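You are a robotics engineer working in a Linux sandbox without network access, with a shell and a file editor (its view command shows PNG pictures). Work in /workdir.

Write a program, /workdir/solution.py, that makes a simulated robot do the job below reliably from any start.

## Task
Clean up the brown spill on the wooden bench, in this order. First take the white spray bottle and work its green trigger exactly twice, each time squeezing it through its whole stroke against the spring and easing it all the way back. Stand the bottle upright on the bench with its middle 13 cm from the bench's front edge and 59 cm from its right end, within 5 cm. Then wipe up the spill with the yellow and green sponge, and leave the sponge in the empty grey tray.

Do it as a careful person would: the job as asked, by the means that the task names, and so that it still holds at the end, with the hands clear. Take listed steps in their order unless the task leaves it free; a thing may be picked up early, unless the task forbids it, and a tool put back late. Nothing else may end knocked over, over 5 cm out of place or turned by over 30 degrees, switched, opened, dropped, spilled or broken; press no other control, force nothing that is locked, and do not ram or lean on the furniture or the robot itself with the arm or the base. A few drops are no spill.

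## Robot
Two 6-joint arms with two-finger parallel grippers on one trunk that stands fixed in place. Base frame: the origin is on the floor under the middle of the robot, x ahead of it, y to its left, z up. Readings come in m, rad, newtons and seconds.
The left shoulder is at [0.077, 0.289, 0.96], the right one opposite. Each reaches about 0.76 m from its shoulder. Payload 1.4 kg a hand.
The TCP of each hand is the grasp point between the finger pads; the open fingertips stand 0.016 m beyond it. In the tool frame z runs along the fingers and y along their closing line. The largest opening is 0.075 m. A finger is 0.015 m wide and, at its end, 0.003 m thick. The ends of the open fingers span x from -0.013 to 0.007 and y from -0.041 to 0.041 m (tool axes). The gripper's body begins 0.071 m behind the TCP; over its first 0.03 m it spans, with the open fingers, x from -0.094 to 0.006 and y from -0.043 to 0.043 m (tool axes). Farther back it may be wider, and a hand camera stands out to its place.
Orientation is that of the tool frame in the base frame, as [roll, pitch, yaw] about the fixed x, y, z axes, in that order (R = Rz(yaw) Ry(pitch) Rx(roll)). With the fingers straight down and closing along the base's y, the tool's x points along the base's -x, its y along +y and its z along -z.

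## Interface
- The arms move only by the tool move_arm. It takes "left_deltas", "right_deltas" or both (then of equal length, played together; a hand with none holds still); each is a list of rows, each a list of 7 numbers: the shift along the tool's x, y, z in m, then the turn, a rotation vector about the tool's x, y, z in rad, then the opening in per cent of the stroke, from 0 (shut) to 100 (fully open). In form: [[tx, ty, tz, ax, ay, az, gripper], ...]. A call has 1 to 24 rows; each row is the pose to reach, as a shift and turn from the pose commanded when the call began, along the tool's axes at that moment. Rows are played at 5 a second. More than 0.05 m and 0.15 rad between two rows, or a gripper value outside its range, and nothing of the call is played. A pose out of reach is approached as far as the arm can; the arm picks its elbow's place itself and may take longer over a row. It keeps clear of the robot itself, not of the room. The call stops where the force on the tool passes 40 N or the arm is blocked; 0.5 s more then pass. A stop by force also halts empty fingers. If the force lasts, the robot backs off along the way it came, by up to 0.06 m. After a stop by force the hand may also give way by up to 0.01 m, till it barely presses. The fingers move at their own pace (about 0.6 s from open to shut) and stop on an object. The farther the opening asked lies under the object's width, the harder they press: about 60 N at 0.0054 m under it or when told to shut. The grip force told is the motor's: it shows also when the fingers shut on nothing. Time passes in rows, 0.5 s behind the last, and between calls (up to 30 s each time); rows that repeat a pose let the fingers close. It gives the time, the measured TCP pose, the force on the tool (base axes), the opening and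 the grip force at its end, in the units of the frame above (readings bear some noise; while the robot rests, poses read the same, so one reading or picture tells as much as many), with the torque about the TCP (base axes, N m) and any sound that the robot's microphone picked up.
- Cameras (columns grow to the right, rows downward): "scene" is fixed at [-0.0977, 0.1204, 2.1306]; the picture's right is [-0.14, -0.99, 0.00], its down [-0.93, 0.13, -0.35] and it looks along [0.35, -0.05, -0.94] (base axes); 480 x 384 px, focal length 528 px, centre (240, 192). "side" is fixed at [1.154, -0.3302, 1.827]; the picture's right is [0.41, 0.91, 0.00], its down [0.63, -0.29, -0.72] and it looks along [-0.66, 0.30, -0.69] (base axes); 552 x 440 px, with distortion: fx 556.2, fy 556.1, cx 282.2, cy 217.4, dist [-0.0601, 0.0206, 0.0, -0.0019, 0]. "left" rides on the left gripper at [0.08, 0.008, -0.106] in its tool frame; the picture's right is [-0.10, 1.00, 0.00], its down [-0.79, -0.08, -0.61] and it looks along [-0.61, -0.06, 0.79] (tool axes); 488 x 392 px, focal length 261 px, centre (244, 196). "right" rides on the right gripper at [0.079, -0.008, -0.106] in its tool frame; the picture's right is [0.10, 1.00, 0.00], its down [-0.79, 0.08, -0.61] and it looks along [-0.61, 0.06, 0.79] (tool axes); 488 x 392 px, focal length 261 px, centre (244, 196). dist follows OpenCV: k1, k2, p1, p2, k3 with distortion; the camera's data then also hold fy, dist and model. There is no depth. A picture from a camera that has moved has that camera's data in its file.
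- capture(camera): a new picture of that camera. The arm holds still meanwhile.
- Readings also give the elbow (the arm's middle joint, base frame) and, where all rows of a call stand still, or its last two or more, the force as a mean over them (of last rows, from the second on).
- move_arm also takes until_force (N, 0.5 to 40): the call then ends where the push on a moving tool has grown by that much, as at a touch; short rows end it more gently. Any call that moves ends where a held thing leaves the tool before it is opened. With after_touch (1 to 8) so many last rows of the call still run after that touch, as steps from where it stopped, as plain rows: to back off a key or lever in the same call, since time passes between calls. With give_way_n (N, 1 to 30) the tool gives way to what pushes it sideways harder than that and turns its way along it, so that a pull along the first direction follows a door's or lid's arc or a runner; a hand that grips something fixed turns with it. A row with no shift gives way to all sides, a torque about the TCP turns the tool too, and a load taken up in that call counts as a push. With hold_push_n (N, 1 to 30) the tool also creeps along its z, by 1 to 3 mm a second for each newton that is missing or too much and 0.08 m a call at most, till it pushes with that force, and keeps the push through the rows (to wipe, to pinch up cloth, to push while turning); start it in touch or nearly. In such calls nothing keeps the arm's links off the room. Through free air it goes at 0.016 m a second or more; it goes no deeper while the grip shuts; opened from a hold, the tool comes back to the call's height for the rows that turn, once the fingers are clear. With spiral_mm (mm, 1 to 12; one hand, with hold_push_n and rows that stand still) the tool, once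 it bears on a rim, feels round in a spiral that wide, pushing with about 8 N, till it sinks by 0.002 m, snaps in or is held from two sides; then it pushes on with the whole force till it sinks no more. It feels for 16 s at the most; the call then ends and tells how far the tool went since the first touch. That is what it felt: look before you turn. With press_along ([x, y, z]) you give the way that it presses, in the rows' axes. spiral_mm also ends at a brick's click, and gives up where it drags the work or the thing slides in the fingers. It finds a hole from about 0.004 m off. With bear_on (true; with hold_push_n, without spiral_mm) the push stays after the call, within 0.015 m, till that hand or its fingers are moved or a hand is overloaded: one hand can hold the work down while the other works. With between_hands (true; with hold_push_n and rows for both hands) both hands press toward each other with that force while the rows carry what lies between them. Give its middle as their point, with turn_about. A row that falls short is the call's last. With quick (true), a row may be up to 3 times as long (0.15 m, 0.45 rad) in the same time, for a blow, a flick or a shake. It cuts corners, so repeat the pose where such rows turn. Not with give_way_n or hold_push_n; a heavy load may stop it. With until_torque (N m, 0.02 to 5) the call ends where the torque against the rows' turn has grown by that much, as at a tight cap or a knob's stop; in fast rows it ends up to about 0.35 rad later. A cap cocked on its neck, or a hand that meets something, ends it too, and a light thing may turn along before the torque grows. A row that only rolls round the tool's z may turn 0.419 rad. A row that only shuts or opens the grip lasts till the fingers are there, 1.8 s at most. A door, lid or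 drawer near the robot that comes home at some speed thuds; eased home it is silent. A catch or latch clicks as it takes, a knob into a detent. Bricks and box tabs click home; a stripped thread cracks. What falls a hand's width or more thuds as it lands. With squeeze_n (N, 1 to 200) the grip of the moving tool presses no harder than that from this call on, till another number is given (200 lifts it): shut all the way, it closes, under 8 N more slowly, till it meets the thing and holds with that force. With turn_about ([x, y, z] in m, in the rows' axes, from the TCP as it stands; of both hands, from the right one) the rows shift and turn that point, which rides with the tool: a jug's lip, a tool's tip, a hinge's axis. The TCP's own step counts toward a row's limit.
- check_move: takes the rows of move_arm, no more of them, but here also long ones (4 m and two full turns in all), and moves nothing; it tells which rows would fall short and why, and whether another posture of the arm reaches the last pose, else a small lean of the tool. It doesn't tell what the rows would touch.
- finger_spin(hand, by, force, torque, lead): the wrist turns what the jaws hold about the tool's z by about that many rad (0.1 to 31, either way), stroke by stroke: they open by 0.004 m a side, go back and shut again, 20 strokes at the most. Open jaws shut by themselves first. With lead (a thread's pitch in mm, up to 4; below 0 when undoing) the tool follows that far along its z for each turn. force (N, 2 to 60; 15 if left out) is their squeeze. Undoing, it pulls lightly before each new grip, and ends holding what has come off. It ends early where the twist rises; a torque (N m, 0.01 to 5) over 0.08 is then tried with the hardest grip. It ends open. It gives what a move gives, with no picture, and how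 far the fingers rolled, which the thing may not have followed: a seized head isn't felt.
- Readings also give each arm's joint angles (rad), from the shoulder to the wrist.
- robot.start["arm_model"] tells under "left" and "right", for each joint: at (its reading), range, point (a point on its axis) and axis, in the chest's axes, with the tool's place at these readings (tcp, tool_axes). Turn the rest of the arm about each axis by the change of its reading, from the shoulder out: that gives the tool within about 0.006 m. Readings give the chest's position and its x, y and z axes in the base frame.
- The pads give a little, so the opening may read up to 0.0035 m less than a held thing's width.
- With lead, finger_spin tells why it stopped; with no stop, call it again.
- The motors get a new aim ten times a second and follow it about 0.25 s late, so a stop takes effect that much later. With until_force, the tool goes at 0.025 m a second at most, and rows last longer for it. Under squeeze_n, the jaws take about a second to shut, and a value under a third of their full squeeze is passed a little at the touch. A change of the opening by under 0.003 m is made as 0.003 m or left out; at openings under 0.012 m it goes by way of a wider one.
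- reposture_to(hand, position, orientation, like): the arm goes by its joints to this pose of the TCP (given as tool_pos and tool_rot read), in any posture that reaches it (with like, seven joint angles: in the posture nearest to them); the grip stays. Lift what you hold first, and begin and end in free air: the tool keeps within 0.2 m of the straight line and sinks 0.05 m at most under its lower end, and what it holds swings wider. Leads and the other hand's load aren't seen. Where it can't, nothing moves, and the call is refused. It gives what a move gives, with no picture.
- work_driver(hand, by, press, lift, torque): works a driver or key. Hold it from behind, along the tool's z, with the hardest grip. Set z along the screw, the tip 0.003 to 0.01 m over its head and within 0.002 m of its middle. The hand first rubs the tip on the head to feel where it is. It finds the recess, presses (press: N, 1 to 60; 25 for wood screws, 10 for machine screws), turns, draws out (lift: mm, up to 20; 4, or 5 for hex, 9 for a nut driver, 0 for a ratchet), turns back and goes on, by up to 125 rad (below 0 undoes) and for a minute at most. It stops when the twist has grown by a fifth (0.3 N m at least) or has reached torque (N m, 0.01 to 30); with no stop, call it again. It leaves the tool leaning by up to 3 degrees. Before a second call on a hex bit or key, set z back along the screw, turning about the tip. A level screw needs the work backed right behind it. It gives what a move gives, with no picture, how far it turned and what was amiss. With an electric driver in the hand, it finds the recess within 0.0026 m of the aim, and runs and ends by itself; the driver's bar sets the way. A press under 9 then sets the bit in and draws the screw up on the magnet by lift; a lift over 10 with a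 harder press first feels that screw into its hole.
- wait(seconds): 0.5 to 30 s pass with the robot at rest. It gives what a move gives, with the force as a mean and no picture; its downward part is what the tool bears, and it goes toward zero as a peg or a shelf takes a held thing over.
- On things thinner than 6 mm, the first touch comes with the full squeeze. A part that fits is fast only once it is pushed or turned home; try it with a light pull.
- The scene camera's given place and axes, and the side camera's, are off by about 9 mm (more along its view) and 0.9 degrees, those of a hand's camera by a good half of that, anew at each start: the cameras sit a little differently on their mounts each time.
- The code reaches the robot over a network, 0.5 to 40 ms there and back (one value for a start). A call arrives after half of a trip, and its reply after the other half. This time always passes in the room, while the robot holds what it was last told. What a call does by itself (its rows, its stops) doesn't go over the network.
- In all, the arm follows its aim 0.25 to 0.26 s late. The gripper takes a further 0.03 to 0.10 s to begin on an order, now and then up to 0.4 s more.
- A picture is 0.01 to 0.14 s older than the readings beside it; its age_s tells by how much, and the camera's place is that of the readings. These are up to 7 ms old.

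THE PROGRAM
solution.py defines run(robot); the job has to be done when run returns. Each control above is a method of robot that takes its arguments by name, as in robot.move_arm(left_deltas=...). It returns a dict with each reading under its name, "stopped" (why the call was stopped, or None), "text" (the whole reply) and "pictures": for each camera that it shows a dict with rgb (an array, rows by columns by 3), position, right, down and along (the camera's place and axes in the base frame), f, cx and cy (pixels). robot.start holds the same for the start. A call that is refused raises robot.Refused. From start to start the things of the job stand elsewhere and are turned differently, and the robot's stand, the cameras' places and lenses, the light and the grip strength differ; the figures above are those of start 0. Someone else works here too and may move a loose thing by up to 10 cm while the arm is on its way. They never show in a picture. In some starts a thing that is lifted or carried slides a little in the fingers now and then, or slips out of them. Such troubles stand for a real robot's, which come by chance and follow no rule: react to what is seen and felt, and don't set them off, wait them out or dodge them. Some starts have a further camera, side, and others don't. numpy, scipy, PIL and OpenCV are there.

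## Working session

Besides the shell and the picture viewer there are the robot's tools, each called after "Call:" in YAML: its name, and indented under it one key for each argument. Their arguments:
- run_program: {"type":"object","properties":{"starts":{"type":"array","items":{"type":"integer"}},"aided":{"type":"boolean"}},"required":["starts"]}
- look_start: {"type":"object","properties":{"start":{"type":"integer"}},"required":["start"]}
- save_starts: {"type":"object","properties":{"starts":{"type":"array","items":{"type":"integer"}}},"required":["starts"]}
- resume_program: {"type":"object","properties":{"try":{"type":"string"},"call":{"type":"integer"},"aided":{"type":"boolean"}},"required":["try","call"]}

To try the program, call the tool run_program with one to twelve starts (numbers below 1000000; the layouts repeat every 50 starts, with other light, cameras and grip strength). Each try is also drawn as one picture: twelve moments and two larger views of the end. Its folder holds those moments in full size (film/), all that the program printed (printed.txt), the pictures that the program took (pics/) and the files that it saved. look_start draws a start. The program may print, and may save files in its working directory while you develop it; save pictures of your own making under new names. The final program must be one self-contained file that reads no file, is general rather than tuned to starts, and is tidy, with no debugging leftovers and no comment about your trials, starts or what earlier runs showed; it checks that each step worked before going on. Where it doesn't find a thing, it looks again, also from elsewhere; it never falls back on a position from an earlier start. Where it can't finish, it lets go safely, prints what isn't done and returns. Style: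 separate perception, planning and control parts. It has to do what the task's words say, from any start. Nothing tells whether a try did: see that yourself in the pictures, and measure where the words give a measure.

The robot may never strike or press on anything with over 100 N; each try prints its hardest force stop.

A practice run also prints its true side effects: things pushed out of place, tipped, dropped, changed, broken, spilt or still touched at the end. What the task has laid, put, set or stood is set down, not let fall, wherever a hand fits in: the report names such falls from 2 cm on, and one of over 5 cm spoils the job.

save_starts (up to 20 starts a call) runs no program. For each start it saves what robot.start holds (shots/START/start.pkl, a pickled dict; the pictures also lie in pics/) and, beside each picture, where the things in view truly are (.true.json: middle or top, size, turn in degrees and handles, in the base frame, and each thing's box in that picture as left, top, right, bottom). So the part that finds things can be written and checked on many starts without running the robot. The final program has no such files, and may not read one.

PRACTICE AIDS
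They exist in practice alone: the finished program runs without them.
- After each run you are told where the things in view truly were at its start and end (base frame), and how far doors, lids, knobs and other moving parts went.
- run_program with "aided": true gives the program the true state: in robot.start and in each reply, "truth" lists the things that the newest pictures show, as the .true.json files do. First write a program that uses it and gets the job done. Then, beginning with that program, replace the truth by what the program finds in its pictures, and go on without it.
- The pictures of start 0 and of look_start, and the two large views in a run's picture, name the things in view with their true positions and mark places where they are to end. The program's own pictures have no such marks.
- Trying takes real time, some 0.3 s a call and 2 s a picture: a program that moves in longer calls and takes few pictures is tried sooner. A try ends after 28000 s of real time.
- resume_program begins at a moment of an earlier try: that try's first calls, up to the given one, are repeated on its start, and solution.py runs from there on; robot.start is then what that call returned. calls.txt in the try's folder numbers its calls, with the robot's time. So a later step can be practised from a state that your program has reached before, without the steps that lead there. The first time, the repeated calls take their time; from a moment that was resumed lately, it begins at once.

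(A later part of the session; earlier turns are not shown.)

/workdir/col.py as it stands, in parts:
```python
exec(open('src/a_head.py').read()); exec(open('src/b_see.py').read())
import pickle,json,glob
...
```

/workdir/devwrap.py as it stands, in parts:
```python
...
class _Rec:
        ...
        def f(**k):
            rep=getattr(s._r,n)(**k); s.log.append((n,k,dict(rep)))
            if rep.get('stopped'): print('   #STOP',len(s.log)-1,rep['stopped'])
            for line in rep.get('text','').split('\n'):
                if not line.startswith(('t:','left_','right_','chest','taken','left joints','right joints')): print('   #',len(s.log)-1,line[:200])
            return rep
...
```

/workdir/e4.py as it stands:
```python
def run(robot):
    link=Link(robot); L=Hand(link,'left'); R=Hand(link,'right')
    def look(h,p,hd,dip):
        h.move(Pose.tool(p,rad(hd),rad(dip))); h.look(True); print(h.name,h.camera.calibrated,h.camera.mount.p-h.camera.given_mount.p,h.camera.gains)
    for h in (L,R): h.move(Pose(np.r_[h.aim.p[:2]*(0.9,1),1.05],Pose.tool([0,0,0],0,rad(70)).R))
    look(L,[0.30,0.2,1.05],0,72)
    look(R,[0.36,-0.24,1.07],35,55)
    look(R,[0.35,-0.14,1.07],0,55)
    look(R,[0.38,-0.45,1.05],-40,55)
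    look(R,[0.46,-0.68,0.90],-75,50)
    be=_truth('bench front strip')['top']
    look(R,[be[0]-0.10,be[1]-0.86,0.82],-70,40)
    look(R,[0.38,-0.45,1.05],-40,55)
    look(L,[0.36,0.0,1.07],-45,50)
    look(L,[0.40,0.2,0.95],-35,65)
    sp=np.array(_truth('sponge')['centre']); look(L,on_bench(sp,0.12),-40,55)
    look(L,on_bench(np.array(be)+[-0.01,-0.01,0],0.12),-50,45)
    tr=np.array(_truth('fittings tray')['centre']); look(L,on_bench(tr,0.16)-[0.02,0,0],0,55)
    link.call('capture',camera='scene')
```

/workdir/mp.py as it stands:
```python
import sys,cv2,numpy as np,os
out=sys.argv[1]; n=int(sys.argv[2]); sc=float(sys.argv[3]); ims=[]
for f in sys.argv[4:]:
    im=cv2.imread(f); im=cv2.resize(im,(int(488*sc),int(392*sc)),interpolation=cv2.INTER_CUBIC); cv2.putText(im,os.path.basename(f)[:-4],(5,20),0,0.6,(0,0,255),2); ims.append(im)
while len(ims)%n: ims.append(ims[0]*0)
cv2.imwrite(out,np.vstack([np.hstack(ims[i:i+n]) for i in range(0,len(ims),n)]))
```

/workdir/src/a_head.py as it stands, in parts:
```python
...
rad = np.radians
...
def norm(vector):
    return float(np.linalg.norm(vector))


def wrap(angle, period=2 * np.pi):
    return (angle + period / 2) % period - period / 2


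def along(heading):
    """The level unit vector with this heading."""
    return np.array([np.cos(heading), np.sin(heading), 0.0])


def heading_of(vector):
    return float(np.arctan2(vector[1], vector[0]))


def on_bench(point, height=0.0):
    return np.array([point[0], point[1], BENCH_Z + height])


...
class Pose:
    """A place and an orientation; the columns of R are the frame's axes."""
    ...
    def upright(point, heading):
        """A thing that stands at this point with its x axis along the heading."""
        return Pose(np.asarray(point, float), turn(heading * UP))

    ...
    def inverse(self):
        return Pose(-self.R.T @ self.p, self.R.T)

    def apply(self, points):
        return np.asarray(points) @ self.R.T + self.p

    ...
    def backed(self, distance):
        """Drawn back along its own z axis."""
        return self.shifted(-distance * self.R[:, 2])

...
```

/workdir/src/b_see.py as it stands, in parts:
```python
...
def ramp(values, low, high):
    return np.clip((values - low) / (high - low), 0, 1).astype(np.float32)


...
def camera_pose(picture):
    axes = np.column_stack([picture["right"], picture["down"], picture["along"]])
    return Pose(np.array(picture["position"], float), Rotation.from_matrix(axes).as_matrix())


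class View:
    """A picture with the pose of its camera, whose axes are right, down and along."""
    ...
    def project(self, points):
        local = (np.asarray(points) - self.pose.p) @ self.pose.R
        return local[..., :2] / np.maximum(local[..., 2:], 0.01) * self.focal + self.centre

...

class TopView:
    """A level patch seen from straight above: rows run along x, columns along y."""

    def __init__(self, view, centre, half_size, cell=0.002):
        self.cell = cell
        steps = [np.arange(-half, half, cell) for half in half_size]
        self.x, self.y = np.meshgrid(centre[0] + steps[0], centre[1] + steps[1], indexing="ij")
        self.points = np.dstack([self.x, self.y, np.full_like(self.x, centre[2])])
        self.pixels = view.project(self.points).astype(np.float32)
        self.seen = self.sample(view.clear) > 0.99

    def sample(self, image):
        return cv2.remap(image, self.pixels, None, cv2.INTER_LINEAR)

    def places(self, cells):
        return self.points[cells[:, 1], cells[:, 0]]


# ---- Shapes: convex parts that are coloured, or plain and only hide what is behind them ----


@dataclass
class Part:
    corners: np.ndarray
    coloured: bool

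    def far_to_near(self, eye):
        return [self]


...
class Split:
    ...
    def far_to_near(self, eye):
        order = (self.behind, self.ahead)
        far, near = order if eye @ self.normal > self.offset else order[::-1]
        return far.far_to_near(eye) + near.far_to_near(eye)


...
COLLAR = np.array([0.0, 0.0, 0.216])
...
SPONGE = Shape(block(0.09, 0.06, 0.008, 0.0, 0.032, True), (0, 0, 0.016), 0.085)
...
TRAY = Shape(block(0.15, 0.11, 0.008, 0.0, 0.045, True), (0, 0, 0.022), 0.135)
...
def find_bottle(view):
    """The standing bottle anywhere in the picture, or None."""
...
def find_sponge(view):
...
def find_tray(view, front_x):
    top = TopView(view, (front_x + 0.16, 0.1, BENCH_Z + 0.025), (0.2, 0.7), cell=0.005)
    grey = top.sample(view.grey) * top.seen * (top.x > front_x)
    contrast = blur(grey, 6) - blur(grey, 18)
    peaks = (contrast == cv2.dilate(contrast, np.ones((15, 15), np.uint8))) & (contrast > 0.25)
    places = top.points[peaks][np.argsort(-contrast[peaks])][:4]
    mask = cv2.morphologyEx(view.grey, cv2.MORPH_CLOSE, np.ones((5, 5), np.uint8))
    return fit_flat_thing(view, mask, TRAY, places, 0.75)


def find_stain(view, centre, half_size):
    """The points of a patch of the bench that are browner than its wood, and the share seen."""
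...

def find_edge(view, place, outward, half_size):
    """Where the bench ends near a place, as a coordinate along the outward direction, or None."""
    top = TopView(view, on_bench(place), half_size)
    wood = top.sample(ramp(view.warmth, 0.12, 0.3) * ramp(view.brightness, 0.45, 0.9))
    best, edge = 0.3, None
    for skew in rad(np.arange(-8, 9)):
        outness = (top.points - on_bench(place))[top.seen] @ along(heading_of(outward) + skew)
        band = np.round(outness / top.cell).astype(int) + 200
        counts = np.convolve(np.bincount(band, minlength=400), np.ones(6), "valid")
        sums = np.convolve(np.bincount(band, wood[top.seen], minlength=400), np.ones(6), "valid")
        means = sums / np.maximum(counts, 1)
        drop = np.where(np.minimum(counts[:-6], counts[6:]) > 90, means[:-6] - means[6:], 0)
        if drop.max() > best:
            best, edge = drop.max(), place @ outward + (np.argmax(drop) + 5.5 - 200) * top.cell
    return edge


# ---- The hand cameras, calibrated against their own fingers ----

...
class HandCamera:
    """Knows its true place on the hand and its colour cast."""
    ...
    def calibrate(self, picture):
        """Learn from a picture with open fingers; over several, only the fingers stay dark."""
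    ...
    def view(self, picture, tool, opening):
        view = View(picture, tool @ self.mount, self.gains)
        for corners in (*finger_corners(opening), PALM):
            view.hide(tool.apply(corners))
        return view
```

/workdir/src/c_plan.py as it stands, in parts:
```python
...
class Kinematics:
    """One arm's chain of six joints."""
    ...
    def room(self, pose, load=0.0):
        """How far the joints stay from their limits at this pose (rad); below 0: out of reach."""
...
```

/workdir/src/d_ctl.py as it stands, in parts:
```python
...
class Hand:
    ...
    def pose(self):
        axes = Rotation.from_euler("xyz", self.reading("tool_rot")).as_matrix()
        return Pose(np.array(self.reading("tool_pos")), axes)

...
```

View /workdir/v/m1.png

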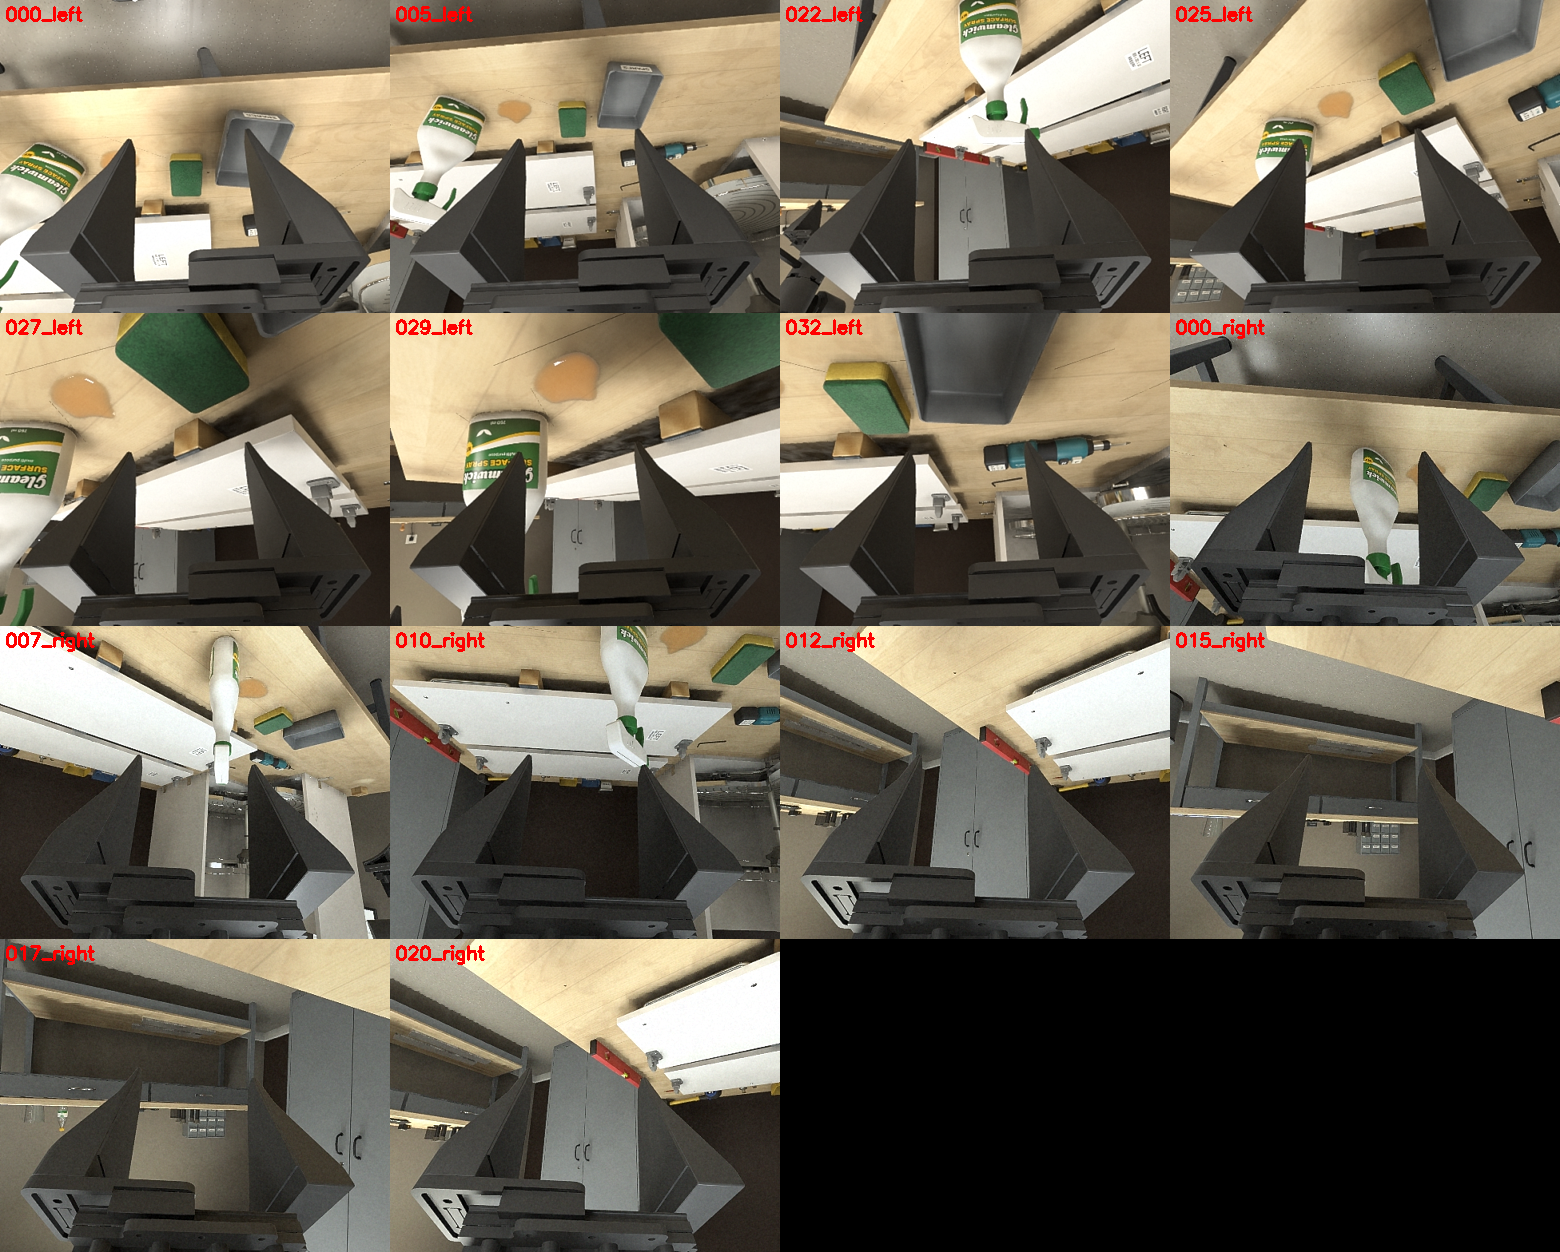

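```bash
cd /workdir && cat > lib.py <<'EOF'
import pickle,glob,time,sys,os
src=''.join(open('/workdir/src/'+f).read() for f in ['a_head.py','b_see.py','c_plan.py','d_ctl.py'])
exec(compile(src,'all_src','exec'))
np.set_printoptions(suppress=True,precision=4,linewidth=200)
def tool_of(rd,h):
    return Pose(np.array(rd[h+'_tool_pos']),Rotation.from_euler('xyz',rd[h+'_tool_rot']).as_matrix())
def views(run):
    """yield (index, hand, view, truth-dict, tool)"""
    log=pickle.load(open(run+'/log.pkl','rb')); st=log[0][2]; rd=st
    cams={h:HandCamera(st['pictures'][h],tool_of(st,h)) for h in ('left','right')}
    for h in cams: cams[h].calibrate(st['pictures'][h])
    truth={}
    for n,k,r in log:
        for t in r.get('truth') or []: truth.setdefault(t['name'],t)
    out=[]
    for i,(n,k,r) in enumerate(log):
        if 'left_tool_pos' in r: rd=r
        for t in r.get('truth') or []: truth[t['name']]=t
        if n=='capture' and k['camera'] in cams:
            h=k['camera']; pic=r['pictures'][h]
            if rd[h+'_gripper_width']>0.074 and len([o for o in out if o[1]==h])<3: cams[h].calibrate(pic)
            out.append((i,h,cams[h].view(pic,tool_of(rd,h),rd[h+'_gripper_width']),dict(truth),tool_of(rd,h)))
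    return out
def true_bottle(t):
    b=t['spray bottle']; hd=rad(b['yaw']+180)
    return Pose.upright(np.array(b['centre'])-0.005*along(hd)-[0,0,0.135],hd)
def true_sponge(t):
    c=np.array(t['sponge']['corners']); d=c[1]-c[0]
    if norm(d[:2])<0.075: d=c[2]-c[1]
    return Pose.upright(on_bench(t['sponge']['centre']),heading_of(d))
def true_tray(t):
    b=t['fittings tray']; return Pose.upright(on_bench(b['centre']),rad(b['yaw']+90))
def overlay(view,shape,pose,img=None,col=(0,0,255)):
    if img is None: img=np.clip(view.rgb[...,::-1],0,255).astype(np.uint8).copy()
    for part in shape.parts.far_to_near(pose.inverse().apply(view.pose.p)):
        px=view.project(pose.apply(part.corners))
        hull=cv2.convexHull(np.round(np.clip(px,-5000,5000)*16).astype(np.int32))
        cv2.polylines(img,[hull],True,col if part.coloured else (255,0,0),1,cv2.LINE_AA,4)
    return img
EOF
cat > t1.py <<'EOF'
from lib import *
for run in sorted(glob.glob('runs/007_*')):
    print(run)
    for i,h,v,t,tool in views(run):
        t0=time.process_time(); s=f'{i:3d} {h:5s}'
        def rep(n,f,tr,per,mid):
            if f is None: return ''
            return f' | {n} d={np.round(1000*(f.pose.apply(mid)-tr.apply(mid))).astype(int)} h={np.degrees(wrap(f.pose.heading-tr.heading,per)):.0f} l={np.degrees(f.pose.lean):.0f} o={f.overlap:.2f} e={f.evidence*1e4:.1f}'
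        s+=rep('B',find_bottle(v),true_bottle(t),2*np.pi,COLLAR); t1=time.process_time()
        if h=='left':
            s+=rep('S',find_sponge(v),true_sponge(t),np.pi,SPONGE.centre)
            s+=rep('T',find_tray(v,t['bench front strip']['top'][0]-0.13),true_tray(t),np.pi,TRAY.centre)
        print(s,f'[{t1-t0:.1f} {time.process_time()-t1:.1f}]')
EOF
python t1.py
```

```text
runs/007_start0
  4 left  | S d=[  7 -20  11] h=-3 l=1 o=0.97 e=70.3 | T d=[ 30 -14  -8] h=-2 l=3 o=0.97 e=203.9 [0.3 0.1]
  6 right | B d=[10  8 -2] h=-1 l=1 o=0.94 e=15.1 [0.4 0.0]
  8 right | B d=[12  1 -7] h=1 l=2 o=0.88 e=12.4 [0.5 0.0]
 10 right [0.0 0.0]
 12 right [0.0 0.0]
 14 right [0.0 0.0]
 16 right [0.0 0.0]
 18 left  | B d=[  4 -45   7] h=-5 l=4 o=0.80 e=10.0 [0.6 0.2]
 20 left  | B d=[-15 -70   0] h=-91 l=1 o=0.84 e=11.0 | S d=[10 -5 10] h=-4 l=1 o=0.98 e=68.9 [0.5 0.1]
 22 left  | S d=[ 3 -9 10] h=-3 l=2 o=0.97 e=65.1 [0.0 0.2]
 24 left  [0.0 0.1]
 26 left  [0.0 0.1]
runs/007_start1
  4 left  | B d=[  3 -16   1] h=-0 l=1 o=0.83 e=7.8 | S d=[  4 -11  -1] h=-0 l=2 o=0.97 e=56.3 | T d=[ 30  -1 -17] h=-1 l=2 o=0.96 e=165.6 [1.0 0.2]
  6 right | B d=[ 4 -2  1] h=-1 l=1 o=0.93 e=5.5 [0.5 0.0]
  8 right | B d=[21 -3 -5] h=1 l=1 o=0.87 e=10.6 [0.9 0.0]
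 10 right [0.0 0.0]
 12 right [0.0 0.0]
 14 right [0.0 0.0]
 16 right [0.0 0.0]
 18 left  | B d=[ 15 -24   0] h=-1 l=1 o=0.83 e=10.2 [0.9 0.1]
 20 left  | S d=[ 2 -5 -2] h=-1 l=1 o=0.96 e=58.2 [0.6 0.1]
 22 left  [0.0 0.2]
 24 left  [0.0 0.3]
 26 left  [0.0 0.1]
runs/007_start13
  4 left  | B d=[ 28 -49   6] h=0 l=1 o=0.86 e=11.2 | S d=[ 19 -26  15] h=-3 l=1 o=0.97 e=56.6 | T d=[ 32 -19   4] h=-2 l=3 o=0.97 e=181.0 [0.8 0.2]
  6 right [0.5 0.0]
  8 right | B d=[-5  1 -4] h=0 l=2 o=0.92 e=7.3 [0.6 0.0]
 10 right [0.0 0.0]
 12 right [0.0 0.0]
 14 right [0.0 0.0]
 16 right [0.0 0.0]
 18 left  | B d=[ 18 -35  17] h=7 l=1 o=0.87 e=10.8 | S d=[ 310 -586    5] h=-22 l=2 o=0.85 e=47.5 [0.6 0.2]
 20 left  | S d=[ 15 -14  17] h=-3 l=2 o=0.96 e=62.1 [0.8 0.1]
 22 left  | S d=[ 7 -2 12] h=-3 l=2 o=0.97 e=59.3 [0.0 0.2]
 24 left  [0.0 0.2]
 26 left  [0.0 0.1]
runs/007_start25
  4 left  | B d=[ 21 -13  -6] h=0 l=1 o=0.91 e=20.7 | S d=[-2  3  0] h=-0 l=2 o=0.96 e=53.9 | T d=[ 21  16 -23] h=-0 l=1 o=0.97 e=140.5 [0.5 0.2]
  6 right [0.7 0.0]
  8 right | B d=[47 17 14] h=-7 l=1 o=0.83 e=14.2 [1.0 0.0]
 10 right [0.0 0.0]
 12 right [0.0 0.0]
 14 right [0.0 0.0]
 16 right [0.0 0.0]
 18 left  | B d=[ 17 -13  -5] h=-0 l=1 o=0.90 e=16.5 [0.3 0.0]
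 20 left  | S d=[ 3 -2  1] h=1 l=1 o=0.97 e=56.5 [0.1 0.2]
 22 left  [0.0 0.1]
 24 left  [0.0 0.1]
 26 left  [0.0 0.1]
runs/007_start42
  4 left  | B d=[-50  31  -4] h=57 l=1 o=0.79 e=5.9 | S d=[-17   2 -18] h=-4 l=2 o=0.94 e=53.1 | T d=[ 11  17 -20] h=-3 l=3 o=0.97 e=186.1 [0.5 0.2]
  6 right | B d=[11 15  1] h=2 l=1 o=0.94 e=12.9 [0.7 0.0]
  8 right | B d=[ 6  7 -5] h=1 l=1 o=0.93 e=16.1 [0.5 0.0]
 10 right [0.0 0.0]
 12 right [0.0 0.0]
 14 right [0.0 0.0]
 16 right [0.0 0.0]
 18 left  | B d=[ -6   3 -17] h=1 l=2 o=0.82 e=10.2 [0.6 0.2]
 20 left  | S d=[ -8   0 -17] h=-3 l=3 o=0.91 e=53.0 [0.3 0.1]
 22 left  | B d=[   5 -122   -2] h=155 l=0 o=0.98 e=4.5 [0.2 0.2]
 24 left  [0.0 0.1]
 27 left  [0.0 0.1]
runs/007_start5
  4 left  | B d=[-25  26 -11] h=-2 l=2 o=0.79 e=13.0 | S d=[-15  12 -10] h=1 l=3 o=0.96 e=54.7 | T d=[ -2  23 -18] h=0 l=1 o=0.97 e=185.9 [0.6 0.2]
  6 right | B d=[37 30 -3] h=-1 l=2 o=0.87 e=14.8 [0.7 0.0]
  8 right | B d=[32 13  0] h=1 l=2 o=0.91 e=12.9 [0.5 0.0]
 10 right [0.0 0.0]
 12 right [0.0 0.0]
 14 right [0.0 0.0]
 16 right [0.0 0.0]
 18 left  | B d=[ -6  11 -12] h=-2 l=1 o=0.88 e=14.7 | S d=[ 461 -531    1] h=59 l=1 o=0.83 e=52.1 [0.3 0.1]
 20 left  | S d=[-10   8  -8] h=1 l=2 o=0.97 e=65.7 | T d=[ 195 -650   -9] h=61 l=4 o=0.79 e=45.8 [0.1 0.2]
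 22 left  | S d=[-5  5 -3] h=3 l=1 o=0.97 e=52.4 [0.0 0.2]
 24 left  [0.2 0.1]
 26 left  [0.0 0.1]
```

```bash
cd /workdir && cat > t2.py <<'EOF'
from lib import *
st=pickle.load(open('shots/0/start.pkl','rb'))
chest=Pose(np.array(st['chest position']),np.array(st['chest axes']).T)
arms={h:Kinematics(st['arm_model'][h],chest) for h in ('left','right')}
print(arms['right'].limits)
def rng(arm,p,dip,load):
    hs=[h for h in range(-130,140,5) if arm.room(Pose.tool(p,rad(h),rad(dip)),load)>0.05 and arm.room(Pose.tool(p,rad(h),rad(dip)).backed(0.075))>0.03]
    return f'{hs[0]:4d}..{hs[-1]:3d}' if hs else '    -    '
t0=time.time()
for name in ('right','left'):
  for p in [(0.40,-0.13),(0.42,-0.2),(0.5,-0.2),(0.5,-0.12),(0.56,-0.21),(0.617,-0.057),(0.45,-0.3),(0.55,-0.3)]:
    print(name,p,' '.join(f'd{d}:{rng(arms[name],on_bench(p,0.262),d,7.5)}' for d in (10,20,30,40,50,60,70)))
print(time.time()-t0)
P=np.array([[*s['left_tool_pos'],*s['right_tool_pos']] for s in (pickle.load(open(f'shots/{i}/start.pkl','rb')) for i in range(60))]); print(P.min(0),P.max(0))
EOF
python t2.py
```

```text
[[-2.5831 -1.5359  0.0349 -1.5359  0.0349 -2.0595]
 [ 3.0194  2.0595  3.0543  1.5359  3.1067  2.0595]]
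right (0.4, -0.13) d10: -30.. 65 d20: -35.. 85 d30: -35.. 90 d40: -40.. 90 d50: -40.. 90 d60: -35.. 90 d70: -25.. 80
right (0.42, -0.2) d10: -40.. 55 d20: -45.. 70 d30: -50.. 80 d40: -50.. 80 d50: -50.. 80 d60: -45.. 80 d70: -40.. 70
right (0.5, -0.2) d10: -45.. 60 d20: -50.. 75 d30: -50.. 75 d40: -50.. 75 d50: -50.. 75 d60: -40.. 65 d70: -10.. 40
right (0.5, -0.12) d10: -40.. 70 d20: -40.. 85 d30: -40.. 85 d40: -40.. 85 d50: -35.. 80 d60: -25.. 70 d70:    -    
right (0.56, -0.21) d10: -50.. 60 d20: -55.. 75 d30: -50.. 70 d40: -50.. 70 d50: -45.. 65 d60: -25.. 45 d70:    -    
right (0.617, -0.057) d10: -35.. 80 d20: -30.. 80 d30: -25.. 75 d40: -10.. 60 d50:    -     d60:    -     d70:    -    
right (0.45, -0.3) d10: -55.. 40 d20: -60.. 60 d30: -65.. 65 d40: -65.. 65 d50: -65.. 65 d60: -60.. 60 d70: -50.. 50
right (0.55, -0.3) d10: -60.. 50 d20: -65.. 60 d30: -65.. 65 d40: -60.. 60 d50: -55.. 55 d60: -45.. 45 d70:    -    
left (0.4, -0.13) d10:-105.. 10 d20:-115.. 10 d30:-110..  5 d40:-105..  0 d50: -95..-10 d60:    -     d70:    -    
left (0.42, -0.2) d10:-110..  5 d20:-110..  0 d30:-100.. -5 d40: -85..-20 d50:    -     d60:    -     d70:    -    
left (0.5, -0.2) d10:-100..  5 d20: -90.. -5 d30: -75..-25 d40:    -     d50:    -     d60:    -     d70:    -    
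left (0.5, -0.12) d10:-100.. 15 d20:-100.. 10 d30: -95..  5 d40: -80..-10 d50:    -     d60:    -     d70:    -    
left (0.56, -0.21) d10: -80..-10 d20: -60..-30 d30:    -     d40:    -     d50:    -     d60:    -     d70:    -    
left (0.617, -0.057) d10: -85.. 20 d20: -75.. 10 d30: -60.. -5 d40:    -     d50:    -     d60:    -     d70:    -    
left (0.45, -0.3) d10: -90..-25 d20: -70..-40 d30:    -     d40:    -     d50:    -     d60:    -     d70:    -    
left (0.55, -0.3) d10:    -     d20:    -     d30:    -     d40:    -     d50:    -     d60:    -     d70:    -    
27.983635663986206
[ 0.2524  0.062   0.9658  0.2382 -0.4935  0.9636] [ 0.3716  0.2187  1.0257  0.3393 -0.1037  1.0253]
```

```bash
cd /workdir && cat > t3.py <<'EOF'
from lib import *
ims=[]
for s in (13,25,0):
    st=pickle.load(open(f'shots/{s}/start.pkl','rb'))
    pic=st['pictures']['scene']; v=View(pic,camera_pose(pic))
    import json
    tr=json.load(open(glob.glob(f'shots/{s}/pics/*scene.true.json')[0]))
    tr=tr if isinstance(tr,list) else tr.get('things',tr)
    be=[t for t in tr if t['name']=='bench front strip'][0]['top']
    top=TopView(v,(be[0]+0.07,be[1]-0.05,0.72),(0.25,0.6),cell=0.001)
    im=top.sample(v.rgb)[...,::-1].clip(0,255).astype(np.uint8).copy()
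    for dx in (-0.1,0,0.1,0.2): im[int((dx-0.07+0.25)*1000),::5]=(0,0,255)
    for dy in np.arange(-0.6,0.55,0.1): im[::5,int((dy+0.05+0.6)*1000)]=(0,0,255) if abs(dy)>1e-6 else (255,0,0)
    ims.append(im[::-1,::-1])
cv2.imwrite('v/m1.png',np.vstack(ims))
EOF
python t3.py
```

```text
(no output)
```

View /workdir/v/m1.png

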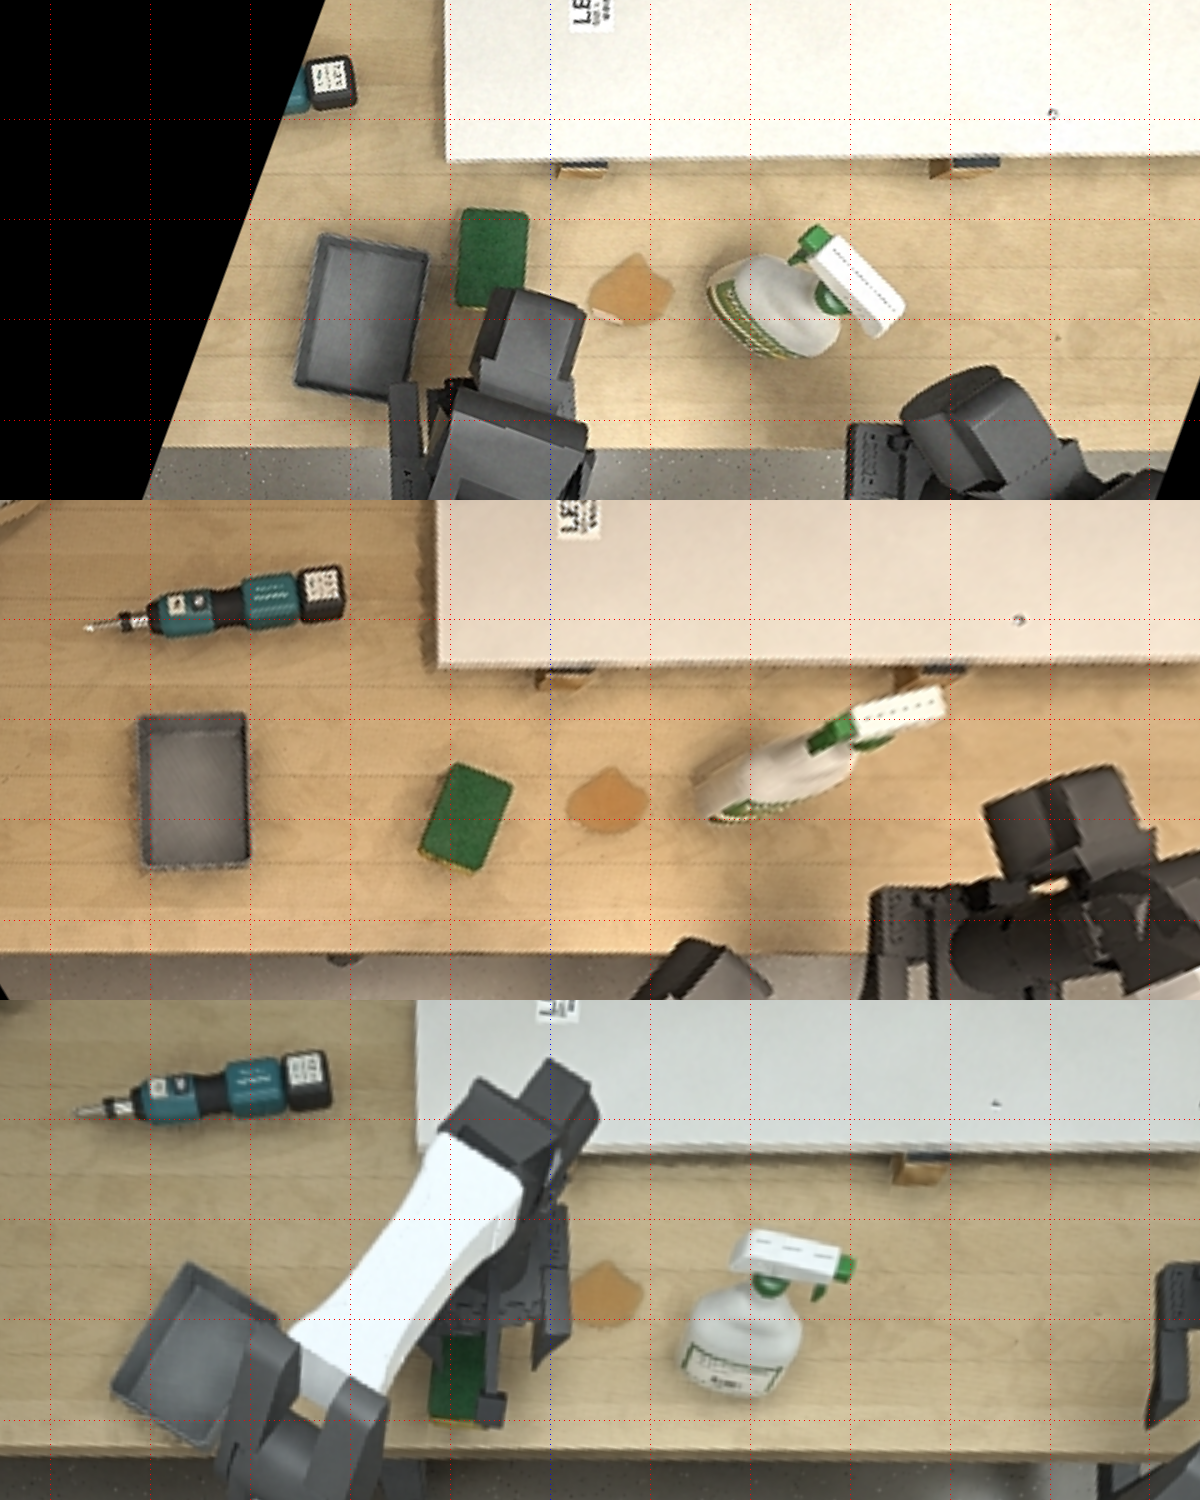

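```bash
cd /workdir && cat > t4.py <<'EOF'
from lib import *
for run in sorted(glob.glob('runs/007_*')):
    V=views(run); be=np.array(V[0][3]['bench front strip']['top']); fx,ry=be[0]-0.13,be[1]-0.89
    s=run[4:]
    f=lambda e,t: 'None' if e is None else f'{1000*(e-t):.0f}'
    for j,(i,h,v,t,tool) in enumerate(V):
        if j==0: s+=' L front '+f(find_edge(v,np.array([0.37,0.15,0]),np.array([-1.,0,0]),(0.17,0.15)),-fx)
        if j in (4,5): s+=f' R{j} right '+f(find_edge(v,np.array([fx+0.1,-0.84,0]),np.array([0,-1.,0]),(0.1,0.16)),-ry)
        if h=='left':
            st,seen=find_stain(v,be+[0.0,-0.0,0],(0.13,0.25))
            s+=f'\n     {i} seen {seen:.2f} '+' '.join(f'{len(p)*0.04:.1f}cm2@{np.round(1000*(p.mean(0)-be)[:2])}' for p in st[:4])
    print(s)
EOF
python t4.py; python - <<'EOF'
import pickle,numpy as np
st=pickle.load(open('/workdir/shots/0/start.pkl','rb'))
m=st['arm_model']['right']
for k in m: print(k,np.round(m[k],3).tolist())
EOF
```

```text
/007_start0 L front -3
     4 seen 0.97 40.3cm2@[ 35. -90.] R4 right 13 R5 right 21
     18 seen 0.11 
     20 seen 0.82 38.8cm2@[ 35. -81.]
     22 seen 0.77 45.6cm2@[ 38. -98.]
     24 seen 0.50 47.3cm2@[ 38. -92.]
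     26 seen 0.29 
/007_start1 L front -3
     4 seen 0.97 38.4cm2@[ 23. -67.] R4 right 13 R5 right 11
     18 seen 0.25 2.0cm2@[  36. -100.]
     20 seen 0.90 37.5cm2@[ 20. -58.]
     22 seen 0.54 37.7cm2@[ 23. -62.]
     24 seen 0.50 40.4cm2@[ 26. -67.]
     26 seen 0.11 
/007_start13 L front None
     4 seen 1.00 42.6cm2@[ 51. -90.] R4 right -5 R5 right -3
     18 seen 0.07 
     20 seen 0.81 43.2cm2@[ 45. -82.]
     22 seen 0.44 39.3cm2@[ 31. -70.]
     24 seen 0.46 50.1cm2@[ 43. -90.]
     26 seen 0.34 0.2cm2@[ 45. -35.]
/007_start25 L front 5
     4 seen 0.97 38.8cm2@[ 22. -52.] R4 right 97 R5 right None
     18 seen 0.33 13.3cm2@[ 31. -77.]
     20 seen 0.87 35.1cm2@[ 30. -58.]
     22 seen 0.60 38.9cm2@[ 27. -66.]
     24 seen 0.44 40.2cm2@[ 24. -65.]
     26 seen 0.11 
/007_start42 L front 23
     4 seen 0.99 29.6cm2@[-19. -38.] 16.2cm2@[110.   0.] R4 right 13 R5 right 23
     18 seen 0.16 
     20 seen 0.87 28.8cm2@[ -7. -36.] 11.4cm2@[116.  -1.]
     22 seen 0.37 28.3cm2@[ 13. -34.] 2.9cm2@[125.   6.]
     24 seen 0.49 27.8cm2@[ 11. -39.] 1.0cm2@[126.   1.]
     27 seen 0.13 
/007_start5 L front 21
     4 seen 0.99 30.6cm2@[ -9. -34.] 12.7cm2@[114.  14.] R4 right 29 R5 right 33
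     18 seen 0.15 
     20 seen 0.90 29.8cm2@[ -1. -35.] 7.2cm2@[117.  13.]
     22 seen 0.74 27.7cm2@[  9. -36.] 6.3cm2@[121.   8.]
     24 seen 0.50 29.5cm2@[ 11. -44.] 1.8cm2@[125.   6.] 0.5cm2@[124. -16.]
     26 seen 0.31 7.6cm2@[120.  13.]
at [-0.571, 0.084, 0.0, 1.608, 1.444, 1.583, -0.568]
range [[-2.583, 3.019], [-1.536, 2.059], [0.0, 0.0], [0.035, 3.054], [-1.536, 1.536], [0.035, 3.107], [-2.059, 2.059]]
point [[0.06, -0.3, -0.041], [0.077, -0.311, 0.0], [0.077, -0.311, 0.0], [0.095, -0.323, 0.263], [0.306, -0.458, 0.293], [0.34, -0.48, 0.219], [0.306, -0.459, 0.184]]
axis [[0.0, 0.0, 1.0], [0.541, 0.841, 0.0], [0.0, 0.0, 0.0], [0.541, 0.841, 0.0], [0.541, 0.841, 0.0], [-0.841, 0.541, -0.005], [-0.002, -0.013, -1.0]]Traceback (most recent call last):
  File "<stdin>", line 4, in <module>
    return _wrapfunc(a, 'round', decimals=decimals, out=out)
    return _wrapit(obj, method, *args, **kwds)
    result = getattr(arr, method)(*args, **kwds)
numpy._core._exceptions._UFuncOutputCastingError: Cannot cast ufunc 'multiply' output from dtype('float64') to dtype('bool') with casting rule 'same_kind'
```

```bash
cd /workdir && python mp.py v/m1.png 4 0.8 runs/007_start{13,25,5,42}/pics/00[45]_left.png runs/007_start{0,25,5,42}/pics/01[45]_right.png 2>&1 | tail -1; ls runs/007_start25/pics | grep png | tr '\n' ' '
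```

```text
000_left.png 000_right.png 000_scene.png 000_side.png 005_left.png 007_right.png 010_right.png 012_right.png 015_right.png 017_right.png 020_right.png 022_left.png 025_left.png 027_left.png 029_left.png 032_left.png 033_scene.png 
```

View /workdir/v/m1.png

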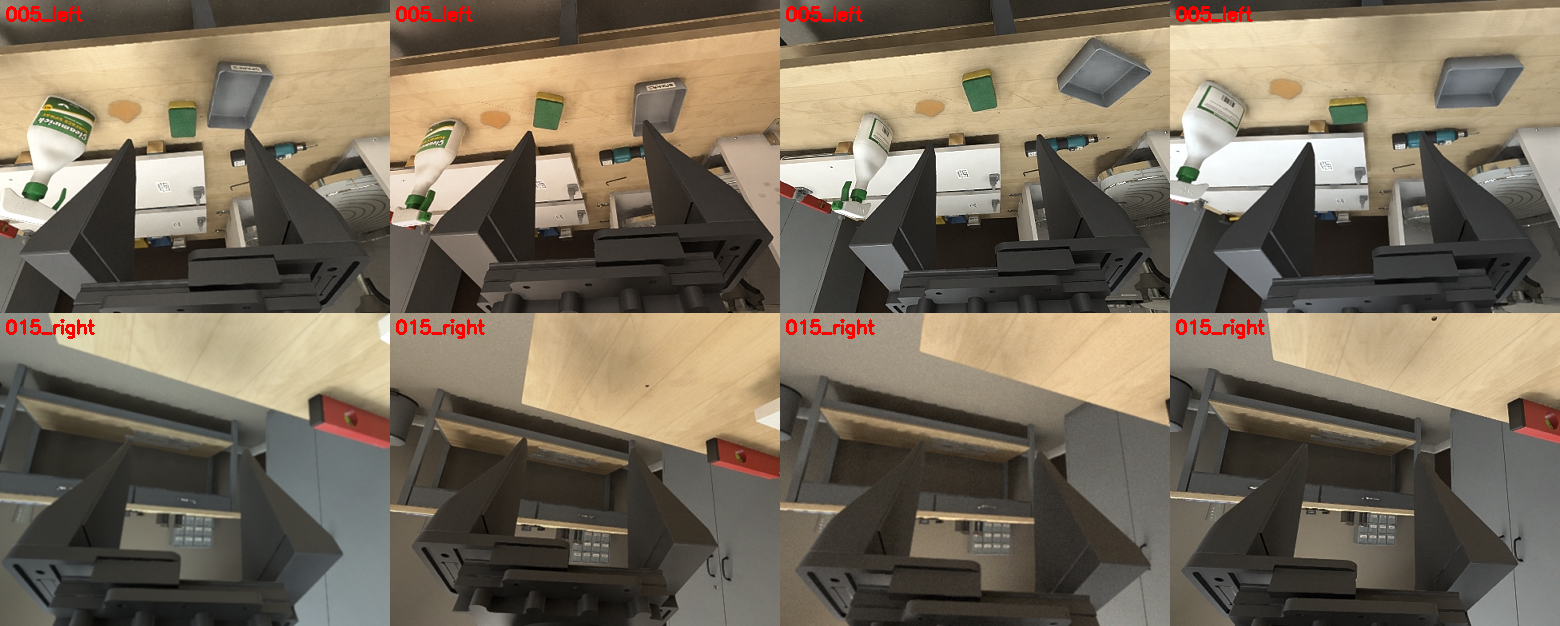

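```bash
cd /workdir && python - <<'EOF'
s=open('src/b_see.py').read()
a=s.index('class TopView:'); b=s.index('# ---- Shapes')
s=s[:a]+'''class TopView:
    """A level patch seen from straight above: rows run along its x, columns along its y."""

    def __init__(self, view, centre, half_size, cell=0.002, heading=0.0):
        self.cell = cell
        x, y = np.meshgrid(*(np.arange(-half, half, cell) for half in half_size), indexing="ij")
        self.points = Pose.upright(centre, heading).apply(np.dstack([x, y, 0 * x]))
        self.pixels = view.project(self.points).astype(np.float32)
        self.seen = self.sample(view.clear) > 0.99

    def sample(self, image):
        return cv2.remap(image, self.pixels, None, cv2.INTER_LINEAR)

    def places(self, cells):
        return self.points[cells[:, 1], cells[:, 0]]

    def mean_beside(self, values, rows, columns):
        """For each cell, the mean in a box at these offsets from it; NaN if mostly unseen."""
        reach = np.abs([rows, columns]).max()
        box = np.zeros((2 * reach + 1,) * 2, np.float32)
        box[reach + rows[0]:reach + rows[1], reach + columns[0]:reach + columns[1]] = 1
        total, count = (cv2.filter2D(np.float32(image), -1, box, borderType=cv2.BORDER_CONSTANT)
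                        for image in (values * self.seen, self.seen))
        return np.where(count > 0.45 * box.sum(), total / np.maximum(count, 1), np.nan)


'''+s[b:]
s=s.replace("grey = top.sample(view.grey) * top.seen * (top.x > front_x)","grey = top.sample(view.grey) * top.seen * (top.points[..., 0] > front_x)")
a=s.index('def find_edge('); b=s.index('# ---- The hand cameras')
s=s[:a]+'''def find_corner(view, centre, half_size):
    """The front right corner of the bench within a patch, or None."""
    best, corner = 1.0, None
    for skew in rad(np.arange(-9, 10, 3)):
        top = TopView(view, on_bench(centre), half_size, heading=skew)
        level = top.sample(view.brightness)
        warm = top.seen & (top.sample(view.warmth) > 0.12)
        if warm.sum() < 500:
            return None
        wood = ramp(level / np.percentile(level[warm], 85), 0.55, 0.8) * warm
        front = top.mean_beside(wood, (0, 5), (0, 25)) - top.mean_beside(wood, (-5, 0), (0, 25))
        end = top.mean_beside(wood, (0, 25), (0, 5)) - top.mean_beside(wood, (0, 25), (-5, 0))
        inside = top.mean_beside(wood, (0, 35), (0, 35))
        score = np.where((np.minimum(front, end) > 0.35) & (inside > 0.75), front + end, 0)
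        if score.max() > best:
            best, corner = score.max(), top.points.reshape(-1, 3)[score.argmax()]
    return corner


'''+s[b:]
open('src/b_see.py','w').write(s)
EOF
cat > t4.py <<'EOF'
from lib import *
for run in sorted(glob.glob('runs/007_*')):
    V=views(run); be=np.array(V[0][3]['bench front strip']['top']); c=be-[0.13,0.89,0]
    for j,(i,h,v,t,tool) in enumerate(V):
        if j in (3,4,5):
            t0=time.time(); k=find_corner(v,np.array([0.4,-0.85,0]),(0.25,0.3)); print(run,j,None if k is None else np.round(1000*(k-c)[:2]),round(time.time()-t0,2),end=' | ')
    print()
st=pickle.load(open('shots/0/start.pkl','rb'))
chest=Pose(np.array(st['chest position']),np.array(st['chest axes']).T)
arm=Kinematics(st['arm_model']['right'],chest)
for c in [(0.42,-0.89),(0.32,-0.89),(0.42,-0.79),(0.32,-0.79)]:
    out=[]
    for H in range(-70,1,10):
        ok=[D for D in range(35,91,5) if arm.room(Pose.tool(on_bench(c),rad(H),rad(D))@Pose(-np.array([0.03,0,0.10]),np.eye(3)))>0.05]
        out.append((H,max(ok) if ok else None))
    print(c,out)
print(arm.room(Pose.tool((0.38,-0.64,0.98),rad(-70),rad(65))))
EOF
python t4.py
```

```text
runs/007_start0 3 [-2. -8.] 0.27 | runs/007_start0 4 [ -2. -12.] 0.27 | runs/007_start0 5 [  4. -26.] 0.27 | 
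runs/007_start1 3 [ -7. -10.] 0.27 | runs/007_start1 4 [ -3. -20.] 0.27 | runs/007_start1 5 None 0.27 | 
runs/007_start13 3 [1. 5.] 0.27 | runs/007_start13 4 [-0. -8.] 0.27 | runs/007_start13 5 None 0.28 | 
runs/007_start25 3 [ 36. -90.] 0.28 | runs/007_start25 4 [  2. -90.] 0.27 | runs/007_start25 5 None 0.28 | 
runs/007_start42 3 [10. -6.] 0.27 | runs/007_start42 4 [  0. -16.] 0.27 | runs/007_start42 5 [ -2. -26.] 0.28 | 
runs/007_start5 3 [ 13. -34.] 0.27 | runs/007_start5 4 [ -2. -30.] 0.28 | runs/007_start5 5 [ -4. -34.] 0.28 | 
(0.42, -0.89) [(-70, 45), (-60, 50), (-50, 50), (-40, 45), (-30, 45), (-20, 40), (-10, None), (0, None)]
(0.32, -0.89) [(-70, 55), (-60, 55), (-50, 55), (-40, 55), (-30, 50), (-20, 45), (-10, None), (0, None)]
(0.42, -0.79) [(-70, 60), (-60, 60), (-50, 60), (-40, 60), (-30, 60), (-20, 60), (-10, 55), (0, 50)]
(0.32, -0.79) [(-70, 70), (-60, 70), (-50, 70), (-40, 70), (-30, 70), (-20, 70), (-10, 65), (0, 65)]
0.4709100470892622
```

Call:
look_start:
  start: 25

```text
t: 0.0
left_tool_pos: [0.2587, 0.0907, 0.9962]
left_tool_rot: [3.14, 0.007, 3.138]
left_force: [-0.1, 1.4, 1.3]
left_wrist_torque: [0.02, -0.03, 0.0]
left_gripper_width: 0.075
left_finger_force: 0.1
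left_joint angles: [0.716, 0.183, 0.0, 1.56, 1.395, 1.576, 0.712]
left_elbow: [0.1111, 0.2551, 1.2199]
right_tool_pos: [0.3393, -0.2022, 0.9667]
right_tool_rot: [3.131, 0.005, 3.141]
right_force: [1.1, -0.9, -0.8]
right_wrist_torque: [0.0, 0.03, 0.01]
right_gripper_width: 0.075
right_finger_force: 0.2
right_joint angles: [0.29, 0.243, 0.0, 1.606, 1.285, 1.562, 0.288]
right_elbow: [0.1399, -0.2759, 1.2159]
chest position: [0.0001, -0.0001, 0.9599]
chest axes: [[1.0, -0.0002, 0.0], [0.0002, 1.0, 0.0], [0.0, 0.0, 1.0]]
pictures: runs/008_start25/pics/000_scene.png, runs/008_start25/pics/000_right.png, runs/008_start25/pics/000_left.png, runs/008_start25/pics/000_side.png
```

```bash
cd /workdir && cat > t5.py <<'EOF'
from lib import *
ims=[]
for s in (0,1,25,42):
    V=views(f'runs/007_start{s}'); be=np.array(V[0][3]['bench front strip']['top'])
    row=[]
    for j in (3,4):
        v=V[j][2]
        top=TopView(v,be+(0.07,-0.75,0),(0.25,0.35),cell=0.002)
        im=top.sample(v.rgb)[...,::-1].clip(0,255).astype(np.uint8).copy()
        im[int((-0.13-0.07+0.25)*500),::5]=(0,0,255); im[::5,int((-0.89+0.75+0.35)*500)]=(0,0,255)
        row.append(im[::-1,::-1])
    ims.append(np.vstack(row))
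cv2.imwrite('v/m1.png',np.hstack(ims))
EOF
python t5.py
```

```text
(no output)
```

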